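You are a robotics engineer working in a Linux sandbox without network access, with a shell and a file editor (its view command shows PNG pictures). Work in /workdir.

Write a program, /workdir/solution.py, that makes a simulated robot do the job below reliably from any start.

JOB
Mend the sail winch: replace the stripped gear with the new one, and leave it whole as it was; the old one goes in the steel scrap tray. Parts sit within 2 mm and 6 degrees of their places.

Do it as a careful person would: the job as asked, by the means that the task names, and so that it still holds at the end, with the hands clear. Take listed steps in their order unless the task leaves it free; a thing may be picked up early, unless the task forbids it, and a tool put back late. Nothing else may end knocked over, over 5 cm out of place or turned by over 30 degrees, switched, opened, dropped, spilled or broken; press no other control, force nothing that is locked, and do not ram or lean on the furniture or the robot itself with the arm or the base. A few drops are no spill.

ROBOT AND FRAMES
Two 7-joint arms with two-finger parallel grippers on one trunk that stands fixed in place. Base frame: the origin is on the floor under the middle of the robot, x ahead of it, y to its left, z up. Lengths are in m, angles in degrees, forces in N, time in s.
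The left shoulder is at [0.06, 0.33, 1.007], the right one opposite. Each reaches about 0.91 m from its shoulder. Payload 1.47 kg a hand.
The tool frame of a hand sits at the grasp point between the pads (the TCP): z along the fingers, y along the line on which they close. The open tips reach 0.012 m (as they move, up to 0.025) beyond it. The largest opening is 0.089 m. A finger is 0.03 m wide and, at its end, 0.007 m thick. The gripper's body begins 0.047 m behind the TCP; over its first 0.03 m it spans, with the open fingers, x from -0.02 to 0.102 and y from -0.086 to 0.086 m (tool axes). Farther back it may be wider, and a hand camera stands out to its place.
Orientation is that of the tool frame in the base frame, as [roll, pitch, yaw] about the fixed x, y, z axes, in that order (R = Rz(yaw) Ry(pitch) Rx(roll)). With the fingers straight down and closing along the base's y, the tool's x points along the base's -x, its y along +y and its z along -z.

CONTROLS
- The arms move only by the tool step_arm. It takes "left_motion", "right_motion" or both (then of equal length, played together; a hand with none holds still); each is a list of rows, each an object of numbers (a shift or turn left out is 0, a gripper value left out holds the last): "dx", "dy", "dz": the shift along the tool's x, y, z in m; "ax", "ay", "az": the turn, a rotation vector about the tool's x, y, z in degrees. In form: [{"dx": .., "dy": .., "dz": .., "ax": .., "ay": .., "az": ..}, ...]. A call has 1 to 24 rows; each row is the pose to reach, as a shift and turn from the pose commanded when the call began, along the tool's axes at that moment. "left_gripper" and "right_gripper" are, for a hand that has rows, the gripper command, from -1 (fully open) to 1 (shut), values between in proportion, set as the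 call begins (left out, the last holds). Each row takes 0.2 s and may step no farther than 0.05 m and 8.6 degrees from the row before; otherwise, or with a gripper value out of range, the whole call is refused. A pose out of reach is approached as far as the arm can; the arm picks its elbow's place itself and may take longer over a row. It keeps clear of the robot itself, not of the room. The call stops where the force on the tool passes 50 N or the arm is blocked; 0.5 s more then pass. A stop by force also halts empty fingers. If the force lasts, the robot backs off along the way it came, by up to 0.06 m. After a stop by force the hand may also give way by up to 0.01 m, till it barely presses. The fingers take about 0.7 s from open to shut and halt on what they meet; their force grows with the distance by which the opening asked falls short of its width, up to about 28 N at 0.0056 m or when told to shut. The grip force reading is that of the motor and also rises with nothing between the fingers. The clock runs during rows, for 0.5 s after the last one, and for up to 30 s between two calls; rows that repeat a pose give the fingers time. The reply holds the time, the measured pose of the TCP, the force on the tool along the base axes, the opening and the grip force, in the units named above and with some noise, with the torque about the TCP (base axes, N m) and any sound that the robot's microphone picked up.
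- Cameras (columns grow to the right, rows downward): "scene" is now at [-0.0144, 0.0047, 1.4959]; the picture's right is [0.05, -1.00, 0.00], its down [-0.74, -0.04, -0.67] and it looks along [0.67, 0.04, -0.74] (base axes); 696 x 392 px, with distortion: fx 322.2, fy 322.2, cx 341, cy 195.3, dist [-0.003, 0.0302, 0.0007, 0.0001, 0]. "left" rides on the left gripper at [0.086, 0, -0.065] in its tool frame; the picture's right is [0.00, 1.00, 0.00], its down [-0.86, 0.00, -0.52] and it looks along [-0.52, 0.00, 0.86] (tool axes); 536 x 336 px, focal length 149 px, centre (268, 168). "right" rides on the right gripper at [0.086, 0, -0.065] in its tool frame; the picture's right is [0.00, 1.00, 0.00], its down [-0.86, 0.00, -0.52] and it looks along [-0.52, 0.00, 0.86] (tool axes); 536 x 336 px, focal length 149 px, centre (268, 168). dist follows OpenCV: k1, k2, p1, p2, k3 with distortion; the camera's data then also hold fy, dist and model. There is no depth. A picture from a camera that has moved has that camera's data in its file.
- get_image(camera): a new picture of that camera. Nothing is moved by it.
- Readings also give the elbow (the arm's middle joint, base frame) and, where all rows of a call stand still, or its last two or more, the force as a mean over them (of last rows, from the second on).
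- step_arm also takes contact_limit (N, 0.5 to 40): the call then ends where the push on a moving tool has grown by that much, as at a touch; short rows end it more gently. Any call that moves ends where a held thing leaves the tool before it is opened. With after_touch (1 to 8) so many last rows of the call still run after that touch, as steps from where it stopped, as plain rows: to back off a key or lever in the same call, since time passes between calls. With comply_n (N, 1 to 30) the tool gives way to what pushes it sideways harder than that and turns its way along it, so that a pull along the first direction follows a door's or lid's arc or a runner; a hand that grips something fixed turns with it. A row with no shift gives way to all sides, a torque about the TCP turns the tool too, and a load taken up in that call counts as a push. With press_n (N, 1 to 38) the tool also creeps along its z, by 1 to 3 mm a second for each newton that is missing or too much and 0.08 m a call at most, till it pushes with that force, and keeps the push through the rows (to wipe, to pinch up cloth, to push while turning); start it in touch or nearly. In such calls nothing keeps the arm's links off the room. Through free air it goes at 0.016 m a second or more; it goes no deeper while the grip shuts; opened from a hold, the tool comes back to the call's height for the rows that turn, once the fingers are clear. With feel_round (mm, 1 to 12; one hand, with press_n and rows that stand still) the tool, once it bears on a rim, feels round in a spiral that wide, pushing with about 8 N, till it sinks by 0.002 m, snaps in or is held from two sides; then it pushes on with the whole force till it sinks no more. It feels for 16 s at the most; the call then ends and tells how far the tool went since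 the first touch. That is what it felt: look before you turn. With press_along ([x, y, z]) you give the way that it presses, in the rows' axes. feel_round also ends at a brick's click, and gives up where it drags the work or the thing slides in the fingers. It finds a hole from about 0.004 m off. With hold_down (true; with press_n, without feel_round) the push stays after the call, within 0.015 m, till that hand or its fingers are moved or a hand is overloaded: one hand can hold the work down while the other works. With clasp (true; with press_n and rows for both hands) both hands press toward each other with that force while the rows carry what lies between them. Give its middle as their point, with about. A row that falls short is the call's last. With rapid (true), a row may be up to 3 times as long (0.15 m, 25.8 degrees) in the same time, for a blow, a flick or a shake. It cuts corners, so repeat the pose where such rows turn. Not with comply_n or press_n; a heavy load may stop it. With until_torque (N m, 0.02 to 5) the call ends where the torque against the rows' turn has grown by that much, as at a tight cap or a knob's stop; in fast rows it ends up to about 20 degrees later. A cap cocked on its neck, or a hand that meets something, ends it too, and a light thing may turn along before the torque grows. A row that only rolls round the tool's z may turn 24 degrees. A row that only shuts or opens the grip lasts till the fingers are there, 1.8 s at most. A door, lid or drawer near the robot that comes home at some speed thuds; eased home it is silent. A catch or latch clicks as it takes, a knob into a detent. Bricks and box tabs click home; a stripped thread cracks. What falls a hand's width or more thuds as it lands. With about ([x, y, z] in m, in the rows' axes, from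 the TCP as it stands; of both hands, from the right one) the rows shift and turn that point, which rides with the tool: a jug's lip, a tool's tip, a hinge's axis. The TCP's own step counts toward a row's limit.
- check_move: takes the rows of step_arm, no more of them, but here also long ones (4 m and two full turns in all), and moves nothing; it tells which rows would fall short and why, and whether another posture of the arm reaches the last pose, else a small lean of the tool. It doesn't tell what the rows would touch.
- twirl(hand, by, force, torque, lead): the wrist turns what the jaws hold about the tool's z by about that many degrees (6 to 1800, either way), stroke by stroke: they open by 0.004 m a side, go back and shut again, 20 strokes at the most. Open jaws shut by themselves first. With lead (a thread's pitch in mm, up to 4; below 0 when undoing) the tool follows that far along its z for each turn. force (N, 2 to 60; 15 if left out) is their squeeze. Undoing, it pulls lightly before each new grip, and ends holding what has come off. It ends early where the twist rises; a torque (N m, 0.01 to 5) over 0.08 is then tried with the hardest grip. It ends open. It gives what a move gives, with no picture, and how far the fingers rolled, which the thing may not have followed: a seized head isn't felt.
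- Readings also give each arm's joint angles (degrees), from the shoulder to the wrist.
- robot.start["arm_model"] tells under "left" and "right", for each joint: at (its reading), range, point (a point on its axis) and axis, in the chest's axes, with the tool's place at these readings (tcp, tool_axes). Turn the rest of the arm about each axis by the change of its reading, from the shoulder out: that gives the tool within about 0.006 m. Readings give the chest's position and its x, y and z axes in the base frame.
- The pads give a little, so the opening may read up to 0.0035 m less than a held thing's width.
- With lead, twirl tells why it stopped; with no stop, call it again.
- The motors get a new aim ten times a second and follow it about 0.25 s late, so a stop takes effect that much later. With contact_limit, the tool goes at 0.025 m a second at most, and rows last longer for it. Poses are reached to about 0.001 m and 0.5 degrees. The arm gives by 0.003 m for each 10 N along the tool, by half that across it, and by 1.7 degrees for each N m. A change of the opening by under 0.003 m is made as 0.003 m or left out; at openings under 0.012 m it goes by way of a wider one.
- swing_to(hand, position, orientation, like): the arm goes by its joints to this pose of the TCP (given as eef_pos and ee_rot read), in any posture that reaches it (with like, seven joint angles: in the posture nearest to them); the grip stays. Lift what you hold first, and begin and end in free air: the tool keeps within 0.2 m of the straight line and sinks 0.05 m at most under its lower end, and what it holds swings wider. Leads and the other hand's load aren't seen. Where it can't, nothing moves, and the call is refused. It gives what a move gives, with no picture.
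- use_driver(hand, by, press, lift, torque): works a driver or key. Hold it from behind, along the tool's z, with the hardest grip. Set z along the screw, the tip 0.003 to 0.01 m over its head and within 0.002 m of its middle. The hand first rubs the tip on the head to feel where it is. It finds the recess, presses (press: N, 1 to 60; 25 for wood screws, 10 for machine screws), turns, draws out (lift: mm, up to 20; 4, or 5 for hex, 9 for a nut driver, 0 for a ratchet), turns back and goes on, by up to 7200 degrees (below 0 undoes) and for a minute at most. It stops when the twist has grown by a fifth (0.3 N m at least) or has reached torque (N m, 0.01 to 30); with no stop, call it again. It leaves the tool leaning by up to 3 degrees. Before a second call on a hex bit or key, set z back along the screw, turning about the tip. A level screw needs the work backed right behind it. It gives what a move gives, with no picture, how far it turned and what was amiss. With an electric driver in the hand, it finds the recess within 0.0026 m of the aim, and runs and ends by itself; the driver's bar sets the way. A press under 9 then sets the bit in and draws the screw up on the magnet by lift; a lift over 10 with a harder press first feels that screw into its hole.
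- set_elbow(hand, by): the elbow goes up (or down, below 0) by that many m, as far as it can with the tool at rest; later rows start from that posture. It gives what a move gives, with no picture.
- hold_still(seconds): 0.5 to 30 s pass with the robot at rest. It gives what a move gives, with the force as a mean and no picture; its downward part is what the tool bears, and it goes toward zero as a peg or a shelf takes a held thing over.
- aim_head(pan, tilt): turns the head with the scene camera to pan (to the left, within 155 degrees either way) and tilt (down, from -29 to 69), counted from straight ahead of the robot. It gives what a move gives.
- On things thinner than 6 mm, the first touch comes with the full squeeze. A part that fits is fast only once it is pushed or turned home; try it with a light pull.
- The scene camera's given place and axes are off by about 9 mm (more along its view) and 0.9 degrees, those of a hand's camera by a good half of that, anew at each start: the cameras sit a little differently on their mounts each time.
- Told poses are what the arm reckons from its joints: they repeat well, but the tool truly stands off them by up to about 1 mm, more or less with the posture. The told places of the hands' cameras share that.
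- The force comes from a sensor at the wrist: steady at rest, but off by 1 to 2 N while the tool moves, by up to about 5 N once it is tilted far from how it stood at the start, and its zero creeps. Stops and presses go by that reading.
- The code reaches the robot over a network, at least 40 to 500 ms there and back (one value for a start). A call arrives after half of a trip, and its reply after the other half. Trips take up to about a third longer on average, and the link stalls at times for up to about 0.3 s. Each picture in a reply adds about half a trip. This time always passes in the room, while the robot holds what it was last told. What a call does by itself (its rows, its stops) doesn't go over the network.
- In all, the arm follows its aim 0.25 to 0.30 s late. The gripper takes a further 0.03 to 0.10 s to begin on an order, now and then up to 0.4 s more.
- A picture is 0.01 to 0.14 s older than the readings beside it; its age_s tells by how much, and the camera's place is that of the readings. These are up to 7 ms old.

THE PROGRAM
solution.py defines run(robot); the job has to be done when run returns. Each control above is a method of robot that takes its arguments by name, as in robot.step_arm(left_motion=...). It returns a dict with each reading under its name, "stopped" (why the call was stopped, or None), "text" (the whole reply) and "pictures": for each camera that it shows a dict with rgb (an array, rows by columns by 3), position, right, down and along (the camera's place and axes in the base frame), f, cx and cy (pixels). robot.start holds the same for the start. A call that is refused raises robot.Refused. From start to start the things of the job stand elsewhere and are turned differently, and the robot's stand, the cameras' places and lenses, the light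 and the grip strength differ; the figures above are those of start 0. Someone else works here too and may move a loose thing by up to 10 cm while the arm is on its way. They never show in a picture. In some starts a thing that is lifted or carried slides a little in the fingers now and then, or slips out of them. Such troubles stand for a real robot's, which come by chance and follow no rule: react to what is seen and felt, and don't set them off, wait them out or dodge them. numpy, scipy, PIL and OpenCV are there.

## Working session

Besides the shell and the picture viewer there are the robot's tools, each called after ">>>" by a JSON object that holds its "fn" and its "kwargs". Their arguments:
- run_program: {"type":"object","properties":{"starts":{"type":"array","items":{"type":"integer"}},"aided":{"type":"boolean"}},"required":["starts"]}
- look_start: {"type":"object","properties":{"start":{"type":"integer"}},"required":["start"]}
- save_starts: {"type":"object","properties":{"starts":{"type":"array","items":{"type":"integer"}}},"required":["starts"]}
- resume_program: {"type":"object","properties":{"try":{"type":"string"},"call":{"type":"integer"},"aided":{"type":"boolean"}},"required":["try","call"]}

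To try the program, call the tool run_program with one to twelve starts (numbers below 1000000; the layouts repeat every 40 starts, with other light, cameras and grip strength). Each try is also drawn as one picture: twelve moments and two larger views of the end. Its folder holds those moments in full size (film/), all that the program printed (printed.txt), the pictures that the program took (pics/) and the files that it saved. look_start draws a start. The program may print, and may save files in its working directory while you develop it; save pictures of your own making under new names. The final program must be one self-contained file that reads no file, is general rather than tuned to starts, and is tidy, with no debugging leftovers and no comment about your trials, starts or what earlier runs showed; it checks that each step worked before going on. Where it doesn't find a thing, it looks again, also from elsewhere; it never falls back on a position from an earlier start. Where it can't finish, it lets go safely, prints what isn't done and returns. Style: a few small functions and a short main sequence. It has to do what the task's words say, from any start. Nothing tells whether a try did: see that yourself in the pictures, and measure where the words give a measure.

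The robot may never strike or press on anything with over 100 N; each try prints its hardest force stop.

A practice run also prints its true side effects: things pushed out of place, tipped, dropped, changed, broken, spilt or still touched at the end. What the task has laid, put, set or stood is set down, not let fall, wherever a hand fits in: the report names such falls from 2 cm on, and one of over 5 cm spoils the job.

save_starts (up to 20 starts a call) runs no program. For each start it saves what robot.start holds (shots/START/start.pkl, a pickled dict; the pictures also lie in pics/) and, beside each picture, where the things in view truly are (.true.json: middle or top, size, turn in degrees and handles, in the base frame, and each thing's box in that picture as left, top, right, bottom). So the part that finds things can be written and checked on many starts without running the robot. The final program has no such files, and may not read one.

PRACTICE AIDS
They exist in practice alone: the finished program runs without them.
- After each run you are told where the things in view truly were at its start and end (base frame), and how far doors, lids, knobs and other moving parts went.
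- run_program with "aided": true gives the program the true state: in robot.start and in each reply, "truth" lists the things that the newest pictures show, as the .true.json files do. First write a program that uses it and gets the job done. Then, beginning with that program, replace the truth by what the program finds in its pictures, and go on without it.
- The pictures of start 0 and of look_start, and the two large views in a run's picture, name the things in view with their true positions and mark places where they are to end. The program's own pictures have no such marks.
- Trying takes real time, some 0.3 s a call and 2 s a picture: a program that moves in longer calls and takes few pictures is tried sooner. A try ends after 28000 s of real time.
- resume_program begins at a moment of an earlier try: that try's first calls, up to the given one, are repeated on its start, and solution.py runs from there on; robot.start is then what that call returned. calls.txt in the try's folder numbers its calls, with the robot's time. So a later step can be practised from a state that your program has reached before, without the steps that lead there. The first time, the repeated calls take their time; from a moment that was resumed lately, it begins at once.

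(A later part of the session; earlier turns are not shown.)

View /workdir/m.png

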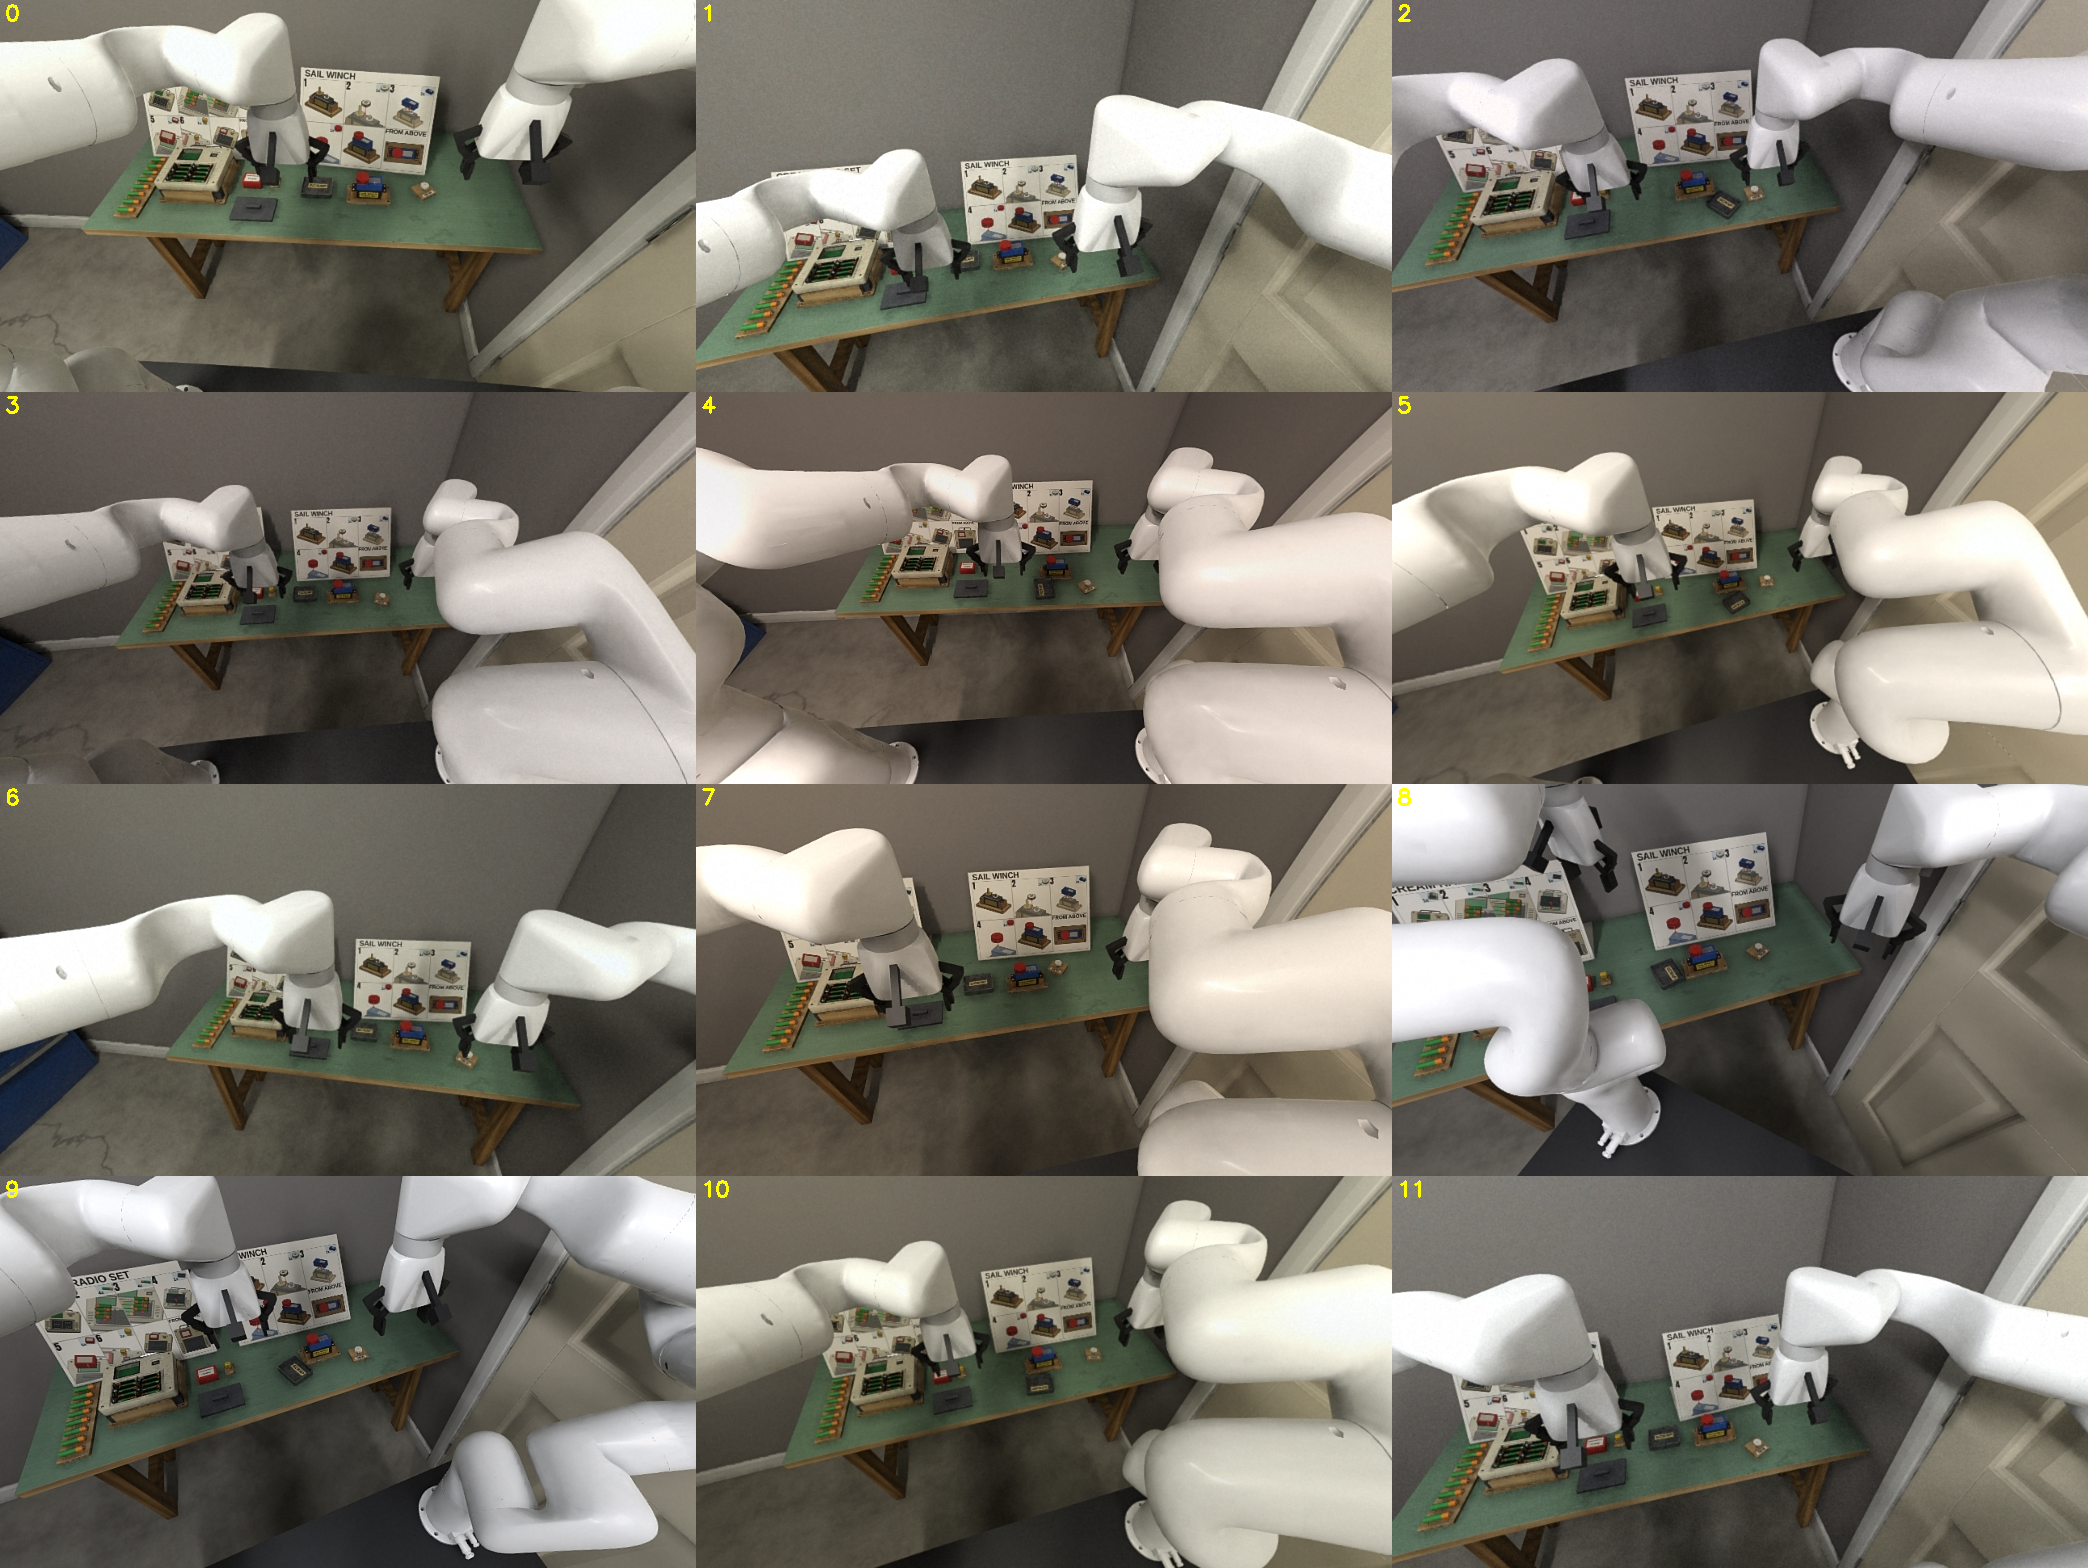

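View /workdir/z.png

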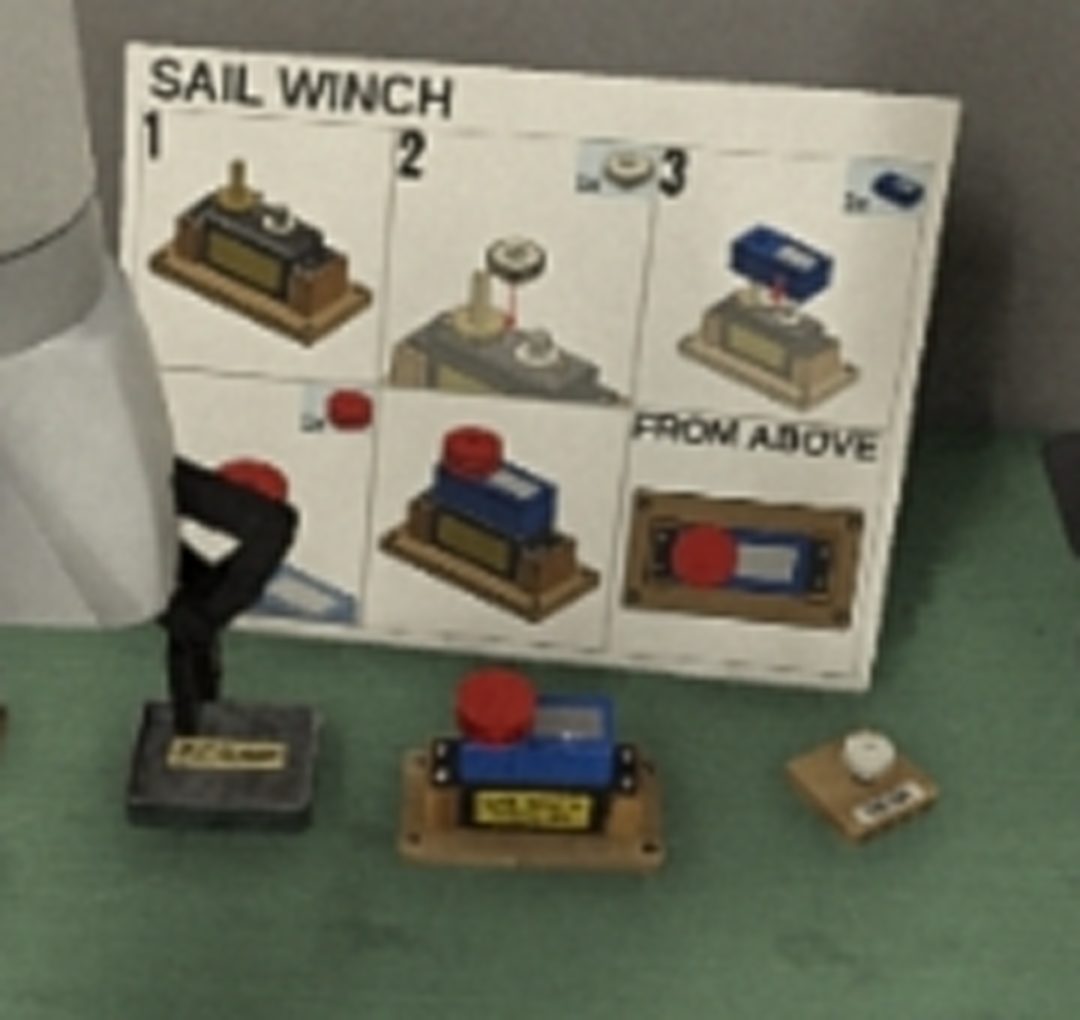

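```bash
cd /workdir; cat > lib0.py <<'E'
import numpy as np, cv2, pickle, json
from scipy.spatial.transform import Rotation as Rot

def down(yaw, pitch=0.0):
    """yaw 0: camera on robot side; pitch>0 leans fingers forward"""
    return Rot.from_euler('z', yaw, degrees=True) * Rot.from_euler('y', 180 - pitch, degrees=True)

class Arm:
    def __init__(s, robot, side):
        s.r, s.side, s.last = robot, side, robot.start
        s.n = 0
    @property
    def pos(s): return np.array(s.last[s.side + '_eef_pos'], float)
    @property
    def rot(s): return Rot.from_euler('xyz', s.last[s.side + '_ee_rot'], degrees=True)
    @property
    def force(s): return np.array(s.last[s.side + '_ft_force'], float)
    @property
    def width(s): return s.last[s.side + '_gripper_width']
    def step(s, rows, grip=None, **kw):
        if grip is not None: kw[s.side + '_gripper'] = grip
        s.last = s.r.step_arm(**{s.side + '_motion': rows}, **kw)
        return s.last
    def show(s, tag):
        l = s.last; d = s.side
        print(f"{tag}: t={l['time']} p={l[d+'_eef_pos']} r={l[d+'_ee_rot']} F={l[d+'_ft_force']} T={l[d+'_torque']} w={l[d+'_gripper_width']} g={l[d+'_finger_force']} stop={l['stopped']}",
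              [x for x in l['text'].split('\n') if not x.startswith(('left_', 'right_', 'time', 'chest', 'head'))])
    def rows(s, pos, rot, step=0.03, turn=7.0):
        d = s.rot.inv().apply(np.asarray(pos) - s.pos)
        a = (s.rot.inv() * rot).as_rotvec(degrees=True)
        n = max(1, int(np.ceil(max(np.linalg.norm(d) / step, np.linalg.norm(a) / turn))))
        return [dict(zip(('dx', 'dy', 'dz', 'ax', 'ay', 'az'), map(float, np.r_[d, a] * (i + 1) / n))) for i in range(n)]
    def go(s, pos, rot=None, step=0.03, grip=None, **kw):
        rot = s.rot if rot is None else rot
        while True:
            rows = s.rows(pos, rot, step)
            s.step(rows[:24], grip, **kw)
            if len(rows) <= 24 or s.last['stopped']: return s.last
    def fine(s, pos, rot=None, step=0.03, grip=None):
        s.go(pos, rot, step, grip)
        return s.go(pos, rot, step)
    def snap(s, name, cam=None):
        cam = cam or s.side
        r = s.r.get_image(camera=cam)
        p = r['pictures'][cam]
        pickle.dump(dict(p, truth=r.get('truth'), reply={k: v for k, v in r.items() if k != 'pictures'}), open(name + '.pkl', 'wb'))
        return p

def thing(truth, name):
    L = truth['things'] if isinstance(truth, dict) else truth
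    return next((t for t in L if t['name'] == name and 'centre' in t), None)
E
cat > e1.py <<'E'
def run(robot):
    print(robot.start.keys()); print(robot.start['truth'])
    a = Arm(robot, 'right')
    c = np.array(thing(robot.start['truth'], 'gear cover')['centre'])
    a.go([c[0]-0.05, c[1], 0.98], down(0)); a.show('above')
    print(a.last['text']); print(a.last['pictures'].keys())
    a.snap('a0')
    a.go([c[0], c[1], 0.86], down(0)); a.show('near'); a.snap('a1')
    a.go([c[0]+0.05, c[1], 0.86], down(0)); a.show('near'); a.snap('a2')
    a.go([c[0], c[1], 0.92], down(0)); 
    a.go([c[0]+0.03, c[1], 0.88], down(0, 45)); a.show('board'); a.snap('a3')
    a.go([c[0]+0.03, c[1]-0.08, 0.88], down(0, 45)); a.show('board'); a.snap('a4')
    a.go([c[0]+0.03, c[1]+0.06, 0.88], down(0, 45)); a.show('board'); a.snap('a5')
    a.go([c[0], c[1], 0.92], down(0)); 
    g = np.array(thing(robot.start['truth'], 'new gear')['centre'])
    a.go([g[0], g[1], 0.92], down(0)); 
    a.go([g[0], g[1], 0.795], down(0)); a.snap('a6')
    a.go([g[0], g[1], 0.92], down(0)); 
    a.go([c[0], c[1], 0.92], down(0)); 
    a.go([c[0], c[1], 0.86], down(90)); a.show('near90'); a.snap('a7')
    print(a.last['text'])
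    a.go([c[0]-0.05, c[1]-0.15, 1.0], down(0)); a.snap('a8','scene')
E
cat lib0.py e1.py > solution.py
```

```text
(no output)
```

>>> {"fn": "run_program", "kwargs": {"starts": [0], "aided": true}}

```text
start 0: the program ran to its end; ended at 32 s after 23 calls; force stops 0; side effects: none; picture: runs/004_start0/film.png
truly, at the start (base frame, m): new gear middle [0.68, -0.199, 0.767], turned -56.0 degrees; gear cover middle [0.655, -0.03, 0.798], turned -90.0 degrees; winch drum middle [0.655, -0.009, 0.818], turned -90.0 degrees; steel scrap tray top [0.675, 0.13, 0.744], turned -90.0 degrees; battery hatch middle [0.582, 0.309, 0.751], turned -90.0 degrees; steel scrap tray middle [0.675, 0.13, 0.75], turned -90.0 degrees; crystal holder middle [0.695, 0.267, 0.761], turned -90.0 degrees; crystal block middle [0.695, 0.267, 0.748], turned -90.0 degrees; radio module middle [0.69, 0.335, 0.754], turned -90.0 degrees
truly, at the end (base frame, m): new gear middle [0.68, -0.199, 0.767], turned -56.0 degrees; gear cover middle [0.655, -0.03, 0.798], turned -90.0 degrees; winch drum middle [0.655, -0.009, 0.818], turned -90.0 degrees; steel scrap tray top [0.675, 0.13, 0.744], turned -90.0 degrees; peg block middle [0.68, -0.199, 0.755], turned -56.0 degrees; leaflet middle [0.868, -0.011, 0.873], turned -96.0 degrees; steel scrap tray middle [0.675, 0.13, 0.75], turned -90.0 degrees; battery hatch middle [0.582, 0.309, 0.751], turned -90.0 degrees; crystal holder middle [0.695, 0.267, 0.761], turned -90.0 degrees; crystal block middle [0.695, 0.267, 0.748], turned -90.0 degrees; radio module middle [0.69, 0.335, 0.754], turned -90.0 degrees
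 joints allow a turn about the tool's z of: [350.0, -30.0]
chest position: [-0.0, 0.0001, 1.0072]
chest axes: [[1.0, 0.0, 0.0], [0.0, 1.0, 0.0], [0.0, 0.0, 1.0]]
head pan, tilt: [3.1, 47.7]
dict_keys([])
near: t=5.5 p=[0.6558, -0.0299, 0.862] r=[179.8, 0.1, 179.9] F=[0.2, -0.1, 0.7] T=[0.02, 0.03, 0.0] w=0.0888 g=0.0 stop=None ["right joints allow a turn about the tool's z of: [350.0, -30.0]"]
near: t=6.9 p=[0.7045, -0.0295, 0.859] r=[-179.8, -0.2, -179.7] F=[0.3, 0.0, 0.4] T=[0.01, 0.05, 0.0] w=0.0888 g=0.1 stop=None ["right joints allow a turn about the tool's z of: [340.0, -20.0]"]
board: t=11.4 p=[0.6852, -0.0307, 0.881] r=[-179.9, 45.1, -179.9] F=[-0.1, -0.2, 0.1] T=[0.01, 0.02, 0.01] w=0.0888 g=0.0 stop=None ["right joints allow a turn about the tool's z of: [360.0, -80.0]"]
board: t=13.7 p=[0.685, -0.1093, 0.8792] r=[-179.8, 45.0, -179.9] F=[0.1, -0.3, -0.2] T=[0.03, 0.0, 0.04] w=0.0888 g=0.0 stop=None ["right joints allow a turn about the tool's z of: [360.0, -90.0]"]
board: t=15.6 p=[0.6854, 0.0294, 0.8802] r=[179.6, 44.8, 179.4] F=[-0.1, -0.5, 0.0] T=[0.04, -0.01, 0.04] w=0.0888 g=0.1 stop=None ["right joints allow a turn about the tool's z of: [350.0, -80.0]"]
near90: t=28.9 p=[0.6567, -0.0321, 0.887] r=[179.9, 0.1, -130.4] F=[0.8, -1.0, 0.0] T=[0.1, 0.1, -0.03] w=0.0888 g=0.0 stop=None ['right hand out of reach, approached as far as the arm can: row 8 (row 8: joint 7 at its end (1 is at the shoulder); short by 0.004 m and 6.0 degrees)', "right joints allow a turn about the tool's z of: [350.0, 0.0]"]
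time: 28.9
left_eef_pos: [0.4401, 0.1436, 1.0413]
left_ee_rot: [-180.0, 0.0, 180.0]
left_ft_force: [-0.1, -0.4, 0.1]
left_torque: [0.04, -0.02, 0.0]
left_gripper_width: 0.0888
left_finger_force: 0.2
left_joint angles: [40.3, -11.2, -12.9, 116.3, -2.6, 74.6, -151.7]
left_elbow: [0.0629, 0.3431, 1.3039]
right_eef_pos: [0.6567, -0.0321, 0.887]
right_ee_rot: [179.9, 0.1, -130.4]
right_ft_force: [0.8, -1.0, 0.0]
right_torque: [0.1, 0.1, -0.03]
right_gripper_width: 0.0888
right_finger_force: 0.0
right_joint angles: [-7.6, 83.5, 102.4, 61.0, -90.1, 103.8, -175.5]
right_elbow: [0.3542, -0.3179, 1.0509]
right hand out of reach, approached as far as the arm can: row 8 (row 8: joint 7 at its end (1 is at the shoulder); short by 0.004 m and 6.0 degrees)
right joints allow a turn about the tool's z of: [350.0, 0.0]
chest position: [0.0001, -0.0001, 1.0072]
chest axes: [[1.0, -0.0001, 0.0], [0.0001, 1.0, 0.0001], [0.0, -0.0001, 1.0]]
head pan, tilt: [3.1, 47.7]
```

```bash
cd /workdir; ls -R runs/004_start0 | head -70; cat runs/004_start0/printed.txt | head -30 | cut -c1-1500; cat runs/004_start0/calls.txt | cut -c1-200
cat > v.py <<'E'
import pickle,cv2,numpy as np,sys
# usage: v.py out scale cols crop files...
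out,sc,cols,crop=sys.argv[1],float(sys.argv[2]),int(sys.argv[3]),sys.argv[4]
ims=[]
for f in sys.argv[5:]:
    im=pickle.load(open(f,'rb'))['rgb'][:,:,::-1] if f.endswith('pkl') else cv2.imread(f)
    if crop!='-':
        x0,y0,x1,y1=map(int,crop.split(','));im=im[y0:y1,x0:x1]
    im=cv2.resize(im,None,fx=sc,fy=sc,interpolation=cv2.INTER_CUBIC if sc>1 else cv2.INTER_AREA)
    cv2.putText(im,f.replace('runs/','').replace('.pkl',''),(4,14),0,.45,(0,255,255),1)
    ims.append(im)
H=max(i.shape[0] for i in ims);W=max(i.shape[1] for i in ims)
ims=[cv2.copyMakeBorder(i,0,H-i.shape[0],0,W-i.shape[1],0) for i in ims]
while len(ims)%cols: ims.append(ims[0]*0)
cv2.imwrite(out,np.vstack([np.hstack(ims[i:i+cols]) for i in range(0,len(ims),cols)]))
E
R=runs/004_start0; python3 v.py m.png 1.6 2 - $R/a{1,2,3,5,6,7}.pkl
```

```text
runs/004_start0:
a0.pkl
a1.pkl
a2.pkl
a3.pkl
a4.pkl
a5.pkl
a6.pkl
a7.pkl
a8.pkl
calls.txt
film
film.png
pics
printed.txt
solution.py

runs/004_start0/film:
00_0s.png
01_6s.png
02_6s.png
03_11s.png
04_19s.png
05_19s.png
06_24s.png
07_24s.png
08_32s.png
09_32s.png
10_32s.png
11_32s.png

runs/004_start0/pics:
000_left.json
000_left.png
000_right.json
000_right.png
000_scene.json
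000_scene.png
002_right.json
002_right.png
005_right.json
005_right.png
007_right.json
007_right.png
011_right.json
011_right.png
013_right.json
013_right.png
015_right.json
015_right.png
020_right.json
020_right.png
025_right.json
025_right.png
028_scene.json
028_scene.png
dict_keys(['stopped', 'text', 'time', 'left_eef_pos', 'left_ee_rot', 'left_ft_force', 'left_torque', 'left_gripper_width', 'left_finger_force', 'left_joint angles', 'left_elbow', 'right_eef_pos', 'right_ee_rot', 'right_ft_force', 'right_torque', 'right_gripper_width', 'right_finger_force', 'right_joint angles', 'right_elbow', 'chest position', 'chest axes', 'head pan, tilt', 'truth', 'pictures', 'arm_model'])
[{'name': 'new gear', 'centre': [0.68, -0.199, 0.767], 'size': [0.023, 0.023, 0.014], 'yaw': -56.0, 'tilt': 0, 'foot_top_z': [0.76, 0.774]}, {'name': 'gear cover', 'centre': [0.655, -0.03, 0.798], 'size': [0.074, 0.036, 0.024], 'yaw': -90.0, 'tilt': 0, 'foot_top_z': [0.786, 0.81]}, {'name': 'winch drum', 'centre': [0.655, -0.009, 0.818], 'size': [0.038, 0.038, 0.015], 'yaw': -90.0, 'tilt': 0, 'foot_top_z': [0.811, 0.826]}, {'name': 'steel scrap tray', 'top': [0.675, 0.13, 0.744], 'size': [0.086, 0.066], 'yaw': -90.0}, {'name': 'battery hatch', 'centre': [0.582, 0.309, 0.751], 'size': [0.126, 0.084, 0.023], 'yaw': -90.0, 'tilt': 0, 'foot_top_z': [0.74, 0.763]}, {'name': 'steel scrap tray', 'centre': [0.675, 0.13, 0.75], 'size': [0.096, 0.076, 0.02], 'yaw': -90.0, 'tilt': 0, 'foot_top_z': [0.74, 0.76]}, {'name': 'crystal holder', 'centre': [0.695, 0.267, 0.761], 'size': [0.017, 0.012, 0.027], 'yaw': -90.0, 'tilt': 0, 'foot_top_z': [0.748, 0.775]}, {'name': 'crystal block', 'centre': [0.695, 0.267, 0.748], 'size': [0.03, 0.04, 0.016], 'yaw': -90.0, 'tilt': 0, 'foot_top_z': [0.74, 0.756]}, {'name': 'radio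 module', 'centre': [0.69, 0.335, 0.754], 'size': [0.06, 0.044, 0.028], 'yaw': -90.0, 'tilt': 0, 'foot_top_z': [0.74, 0.768]}]
above: t=3.6 p=[0.6052, -0.0306, 0.9806] r=[179.9, 0.0, 179.9] F=[0.3, -0.4, -0.2] T=[0.06, 0.04, -0.01] w=0.0888 g=0.0 stop=None ["right joints allow a turn about the tool's z of: [350.0, -30.0]"]
time: 3.6
left_eef_pos: [0.4399, 0.144, 1.0413]
left_ee_rot: [-180.0, 0.0, 180.0]
left_ft_force: [0.0, 0.1, -0.1]
left_torque: [-0.02, 0.0, 0.0]
left_gripper_width: 0.0888
left_finger_force: 0.1
left_joint angles: [40.4, -11.2, -13.0, 116.3, -2.6, 74.6, -151.7]
left_elbow: [0.0619, 0.343, 1.3041]
right_eef_pos: [0.6052, -0.0306, 0.9806]
right_ee_rot: [179.9, 0.0, 179.9]
right_ft_force: [0.3, -0.4, -0.2]
right_torque: [0.06, 0.04, -0.01]
right_gripper_width: 0.0888
right_finger_force: 0.0
right_joint angles: [26.4, 30.7, 3.4, 72.9, -1.7, 76.4, -150.2]
right_elbow: [0.2332, -0.2411, 1.232]
right joints allow a turn about the tool's z of: [350.0, -30.0]
chest position: [-0.0, 0.0001, 1.0072]
chest axes: [[1.0, 0.0, 0.0], [0.0, 1.0, 0.0], [0.0, 0.0, 1.0]]
head pan, tilt: [3.1, 47.7]
dict_keys([])
near: t=5.5 p=[0.6558, -0.0299, 0.862] r=[179.8, 0.1, 179.9] F=[0.2, -0.1, 0.7] T=[0.02, 0.03, 0.0] w=0.0888 g=0.0 stop=None ["right joints allow a turn about the tool's z of: [350.0, -30.0]"]
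near: t=6.9 p=[0.7045, -0.0295, 0.859] r=[-179.8, -0.2, -179.7] F=[0.3, 0.0, 0.4] T=[0.01, 0.05, 0.0] w=0.0888 g=0.1 stop=None ["right joints allow a turn about the tool's z of: [340.0, -20.0]"]
board: t=11.4 p=[0.6852, -0.0307, 0.881] r=[-179.9, 45.1, -179.9] F=[-0.1, -0.2, 0.1] T=[0.01, 0.02, 0.01] w=0.0888 g=0.0 stop=None ["right joints allow a turn about the tool's z of: [360.0, -80.0]"]
board: t=13.7 p=[0.685, -0.1093, 0.8792] r=[-179.8, 45.0, -179.9] F=[0.1, -0.3, -0.2] T=[0.03, 0.0, 0.04] w=0.0888 g=0.0 stop=None ["right joints allow a turn about the tool's z of: [360.0, -90.0]"]
board: t=15.6 p=[0.6854, 0.0294, 0.8802] r=[179.6, 44.8, 179.4] F=[-0.1, -0.5, 0.0] T=[0.04, -0.01, 0.04] w=0.0888 g=0.1 stop=None ["right joints allow a turn about the tool's z of: [350.0, -80.0]"]
1 3.6 s step_arm
2 3.8 s get_image
3 5.5 s step_arm
4 5.7 s get_image
5 6.9 s step_arm
6 7.0 s get_image
7 9.3 s step_arm
8 11.4 s step_arm
9 11.5 s get_image
10 13.7 s step_arm
11 13.8 s get_image
12 15.6 s step_arm
13 15.8 s get_image
14 18.8 s step_arm
15 20.9 s step_arm
16 22.5 s step_arm
17 22.7 s get_image
18 24.5 s step_arm
19 26.5 s step_arm
20 28.9 s step_arm
21 29.1 s get_image
22 32.2 s step_arm
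23 32.3 s get_image
```

View /workdir/m.png

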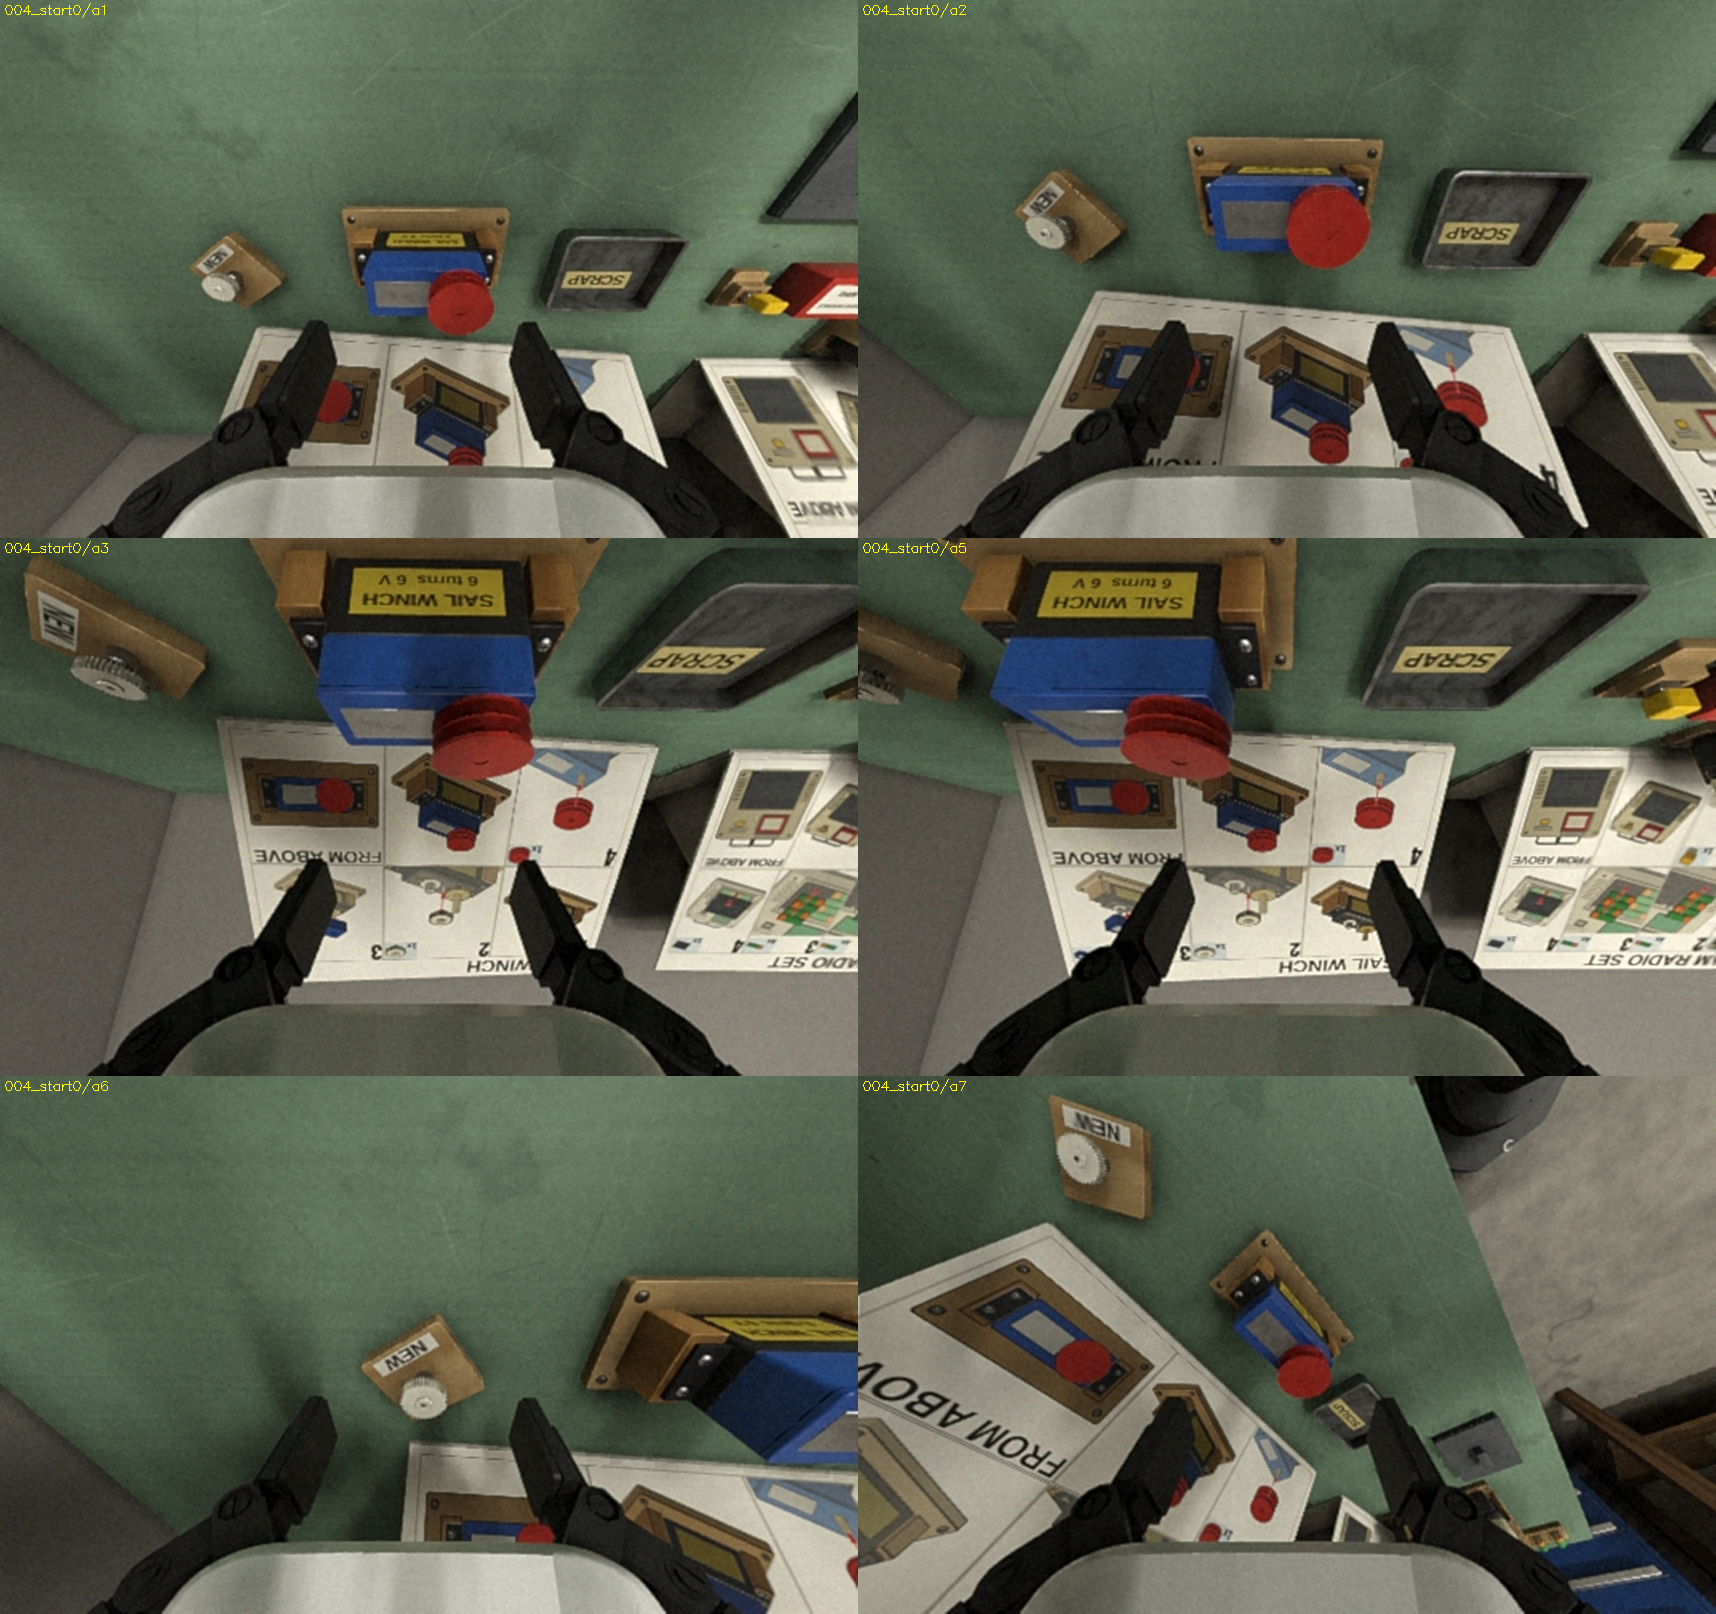

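```bash
cd /workdir; cat > e2.py <<'E'
def T(a,*names):
    r=a.r.get_image(camera=a.side)
    for t in r['truth']:
        if t['name'] not in ('battery hatch','crystal holder','crystal block','radio module','leaflet','steel scrap tray'): print('   ',t)
def run(robot):
    a = Arm(robot, 'right')
    c = np.array(thing(robot.start['truth'], 'gear cover')['centre'])
    d = np.array(thing(robot.start['truth'], 'winch drum')['centre'])
    a.go([d[0], d[1], 0.98], down(0)); 
    a.go([d[0], d[1], 0.90], down(-90)); a.show('above')
    for g in (-1,-0.5,0,0.25,0.5,0.75,1):
        a.step([{}]*4, grip=g); a.show(f'g{g}'); a.snap(f'g{g}')
    a.fine([d[0], d[1], 0.86], down(-90), grip=-0.3); a.snap('b0')
    a.fine([d[0], d[1], 0.835], down(-90)); a.show('pre'); a.snap('b1')
    a.step([{}]*4, grip=1); a.show('grip'); a.snap('b2')
    for i in range(8):
        a.step([{'dz':-0.002},{'dz':-0.002},{'dz':-0.002}]); a.show('pull')
    a.go(a.pos+[0,0,0.03]); a.snap('b3'); T(a)
    a.go([d[0]-0.09, d[1]+0.03, 0.89]);
    a.go([d[0]-0.09, d[1]+0.03, 0.775]); a.snap('b4')
    a.go([d[0]-0.09, d[1]+0.03, 0.755], contact_limit=3); a.show('down')
    a.step([{}]*4, grip=-0.3); a.show('rel')
    a.go([d[0]-0.09, d[1]+0.03, 0.80]); a.snap('b5')
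    a.go([d[0]-0.09, d[1]+0.03, 0.87]);
    a.fine([c[0], c[1], 0.87], down(-90)); a.snap('b6'); T(a)
    a.fine([c[0], c[1], 0.812], down(-90)); a.snap('b7'); a.show('pre')
    a.step([{}]*4, grip=1); a.show('grip'); a.snap('b8')
    for i in range(8):
        a.step([{'dz':-0.002},{'dz':-0.002},{'dz':-0.002}]); a.show('pull')
    a.go(a.pos+[0,0,0.04]); a.snap('b9'); T(a)
    a.go([c[0]-0.09, c[1]-0.06, 0.89]);
    a.go([c[0]-0.09, c[1]-0.06, 0.78]);
    a.go([c[0]-0.09, c[1]-0.06, 0.755], contact_limit=3); a.show('down')
    a.step([{}]*4, grip=-0.3); a.show('rel')
    a.go([c[0]-0.09, c[1]-0.06, 0.81]); a.snap('c0')
    a.go([c[0]-0.09, c[1]-0.06, 0.86]);
    a.fine([c[0], c[1], 0.86], down(-90)); a.snap('c1'); T(a)
    a.fine([c[0], c[1]-0.04, 0.84], down(-90)); a.snap('c2')
    a.fine([c[0], c[1], 0.85], down(0)); a.snap('c3')
    a.fine([c[0]+0.07, c[1], 0.84], down(0)); a.snap('c4')
    a.fine([c[0]+0.08, c[1], 0.79], down(0)); a.snap('c5')
    a.fine([c[0]+0.08, c[1], 0.86], down(0));
    a.fine([c[0]+0.04, c[1], 0.85], down(0,30)); a.snap('c6'); T(a)
E
cat lib0.py e2.py > solution.py
```

```text
(no output)
```

>>> {"fn": "run_program", "kwargs": {"starts": [0], "aided": true}}

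```text
start 0: the program ran to its end; ended at 100 s after 92 calls; force stops 0; side effects: none; picture: runs/005_start0/film.png
truly, at the start (base frame, m): new gear middle [0.68, -0.199, 0.767], turned -56.0 degrees; gear cover middle [0.655, -0.03, 0.798], turned -90.0 degrees; winch drum middle [0.655, -0.009, 0.818], turned -90.0 degrees; steel scrap tray top [0.675, 0.13, 0.744], turned -90.0 degrees; battery hatch middle [0.582, 0.309, 0.751], turned -90.0 degrees; steel scrap tray middle [0.675, 0.13, 0.75], turned -90.0 degrees; crystal holder middle [0.695, 0.267, 0.761], turned -90.0 degrees; crystal block middle [0.695, 0.267, 0.748], turned -90.0 degrees; radio module middle [0.69, 0.335, 0.754], turned -90.0 degrees
truly, at the end (base frame, m): new gear middle [0.68, -0.199, 0.767], turned -56.0 degrees; gear cover middle [0.565, -0.09, 0.752], turned -90.0 degrees; winch drum middle [0.565, 0.021, 0.747], turned -99.0 degrees; stripped gear middle [0.655, -0.027, 0.796], turned -90.0 degrees; steel scrap tray top [0.675, 0.13, 0.744], turned -90.0 degrees; leaflet middle [0.868, -0.011, 0.873], turned -96.0 degrees; steel scrap tray middle [0.675, 0.13, 0.75], turned -90.0 degrees; peg block middle [0.68, -0.199, 0.755], turned -56.0 degrees; crystal holder middle [0.695, 0.267, 0.761], turned -90.0 degrees; crystal block middle [0.695, 0.267, 0.748], turned -90.0 degrees; battery hatch middle [0.582, 0.309, 0.751], turned -90.0 degrees; radio module middle [0.69, 0.335, 0.754], turned -90.0 degrees
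-90.0, 'tilt': 0, 'foot_top_z': [0.842, 0.867]}
    {'name': 'winch drum', 'centre': [0.565, 0.021, 0.747], 'size': [0.038, 0.038, 0.015], 'yaw': -99.0, 'tilt': 0, 'foot_top_z': [0.74, 0.755]}
    {'name': 'peg block', 'centre': [0.68, -0.199, 0.755], 'size': [0.056, 0.056, 0.03], 'yaw': -56.0, 'tilt': 0, 'foot_top_z': [0.74, 0.77]}
down: t=75.1 p=[0.5658, -0.0899, 0.7668] r=[179.8, -0.2, 90.0] F=[0.2, -0.1, 0.5] T=[-0.03, 0.04, 0.01] w=0.036 g=27.7 stop=stopped in row 1 (right hand): the force on the tool changed by as much as was asked; the commanded pose now lies on the row's line, as far along as the tool got ["right joints allow a turn about the tool's z of: [280.0, -140.0]", "stopped in row 1 (right hand): the force on the tool changed by as much as was asked; the commanded pose now lies on the row's line, as far along as the tool got"]
rel: t=76.8 p=[0.5647, -0.0897, 0.7665] r=[179.8, -0.2, 90.0] F=[0.3, -0.1, 0.2] T=[0.03, 0.05, 0.0] w=0.0579 g=0.0 stop=None ["right joints allow a turn about the tool's z of: [280.0, -140.0]"]
    {'name': 'new gear', 'centre': [0.68, -0.199, 0.767], 'size': [0.023, 0.023, 0.014], 'yaw': -56.0, 'tilt': 0, 'foot_top_z': [0.76, 0.774]}
    {'name': 'gear cover', 'centre': [0.565, -0.09, 0.752], 'size': [0.074, 0.036, 0.024], 'yaw': -90.0, 'tilt': 0, 'foot_top_z': [0.74, 0.764]}
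    {'name': 'winch drum', 'centre': [0.565, 0.021, 0.747], 'size': [0.038, 0.038, 0.015], 'yaw': -99.0, 'tilt': 0, 'foot_top_z': [0.74, 0.755]}
    {'name': 'stripped gear', 'centre': [0.655, -0.027, 0.796], 'size': [0.023, 0.023, 0.014], 'yaw': -90.0, 'tilt': 0, 'foot_top_z': [0.789, 0.803]}
    {'name': 'peg block', 'centre': [0.68, -0.199, 0.755], 'size': [0.056, 0.056, 0.03], 'yaw': -56.0, 'tilt': 0, 'foot_top_z': [0.74, 0.77]}
    {'name': 'new gear', 'centre': [0.68, -0.199, 0.767], 'size': [0.023, 0.023, 0.014], 'yaw': -56.0, 'tilt': 0, 'foot_top_z': [0.76, 0.774]}
    {'name': 'gear cover', 'centre': [0.565, -0.09, 0.752], 'size': [0.074, 0.036, 0.024], 'yaw': -90.0, 'tilt': 0, 'foot_top_z': [0.74, 0.764]}
    {'name': 'winch drum', 'centre': [0.565, 0.021, 0.747], 'size': [0.038, 0.038, 0.015], 'yaw': -99.0, 'tilt': 0, 'foot_top_z': [0.74, 0.755]}
    {'name': 'stripped gear', 'centre': [0.655, -0.027, 0.796], 'size': [0.023, 0.023, 0.014], 'yaw': -90.0, 'tilt': 0, 'foot_top_z': [0.789, 0.803]}
    {'name': 'peg block', 'centre': [0.68, -0.199, 0.755], 'size': [0.056, 0.056, 0.03], 'yaw': -56.0, 'tilt': 0, 'foot_top_z': [0.74, 0.77]}
```

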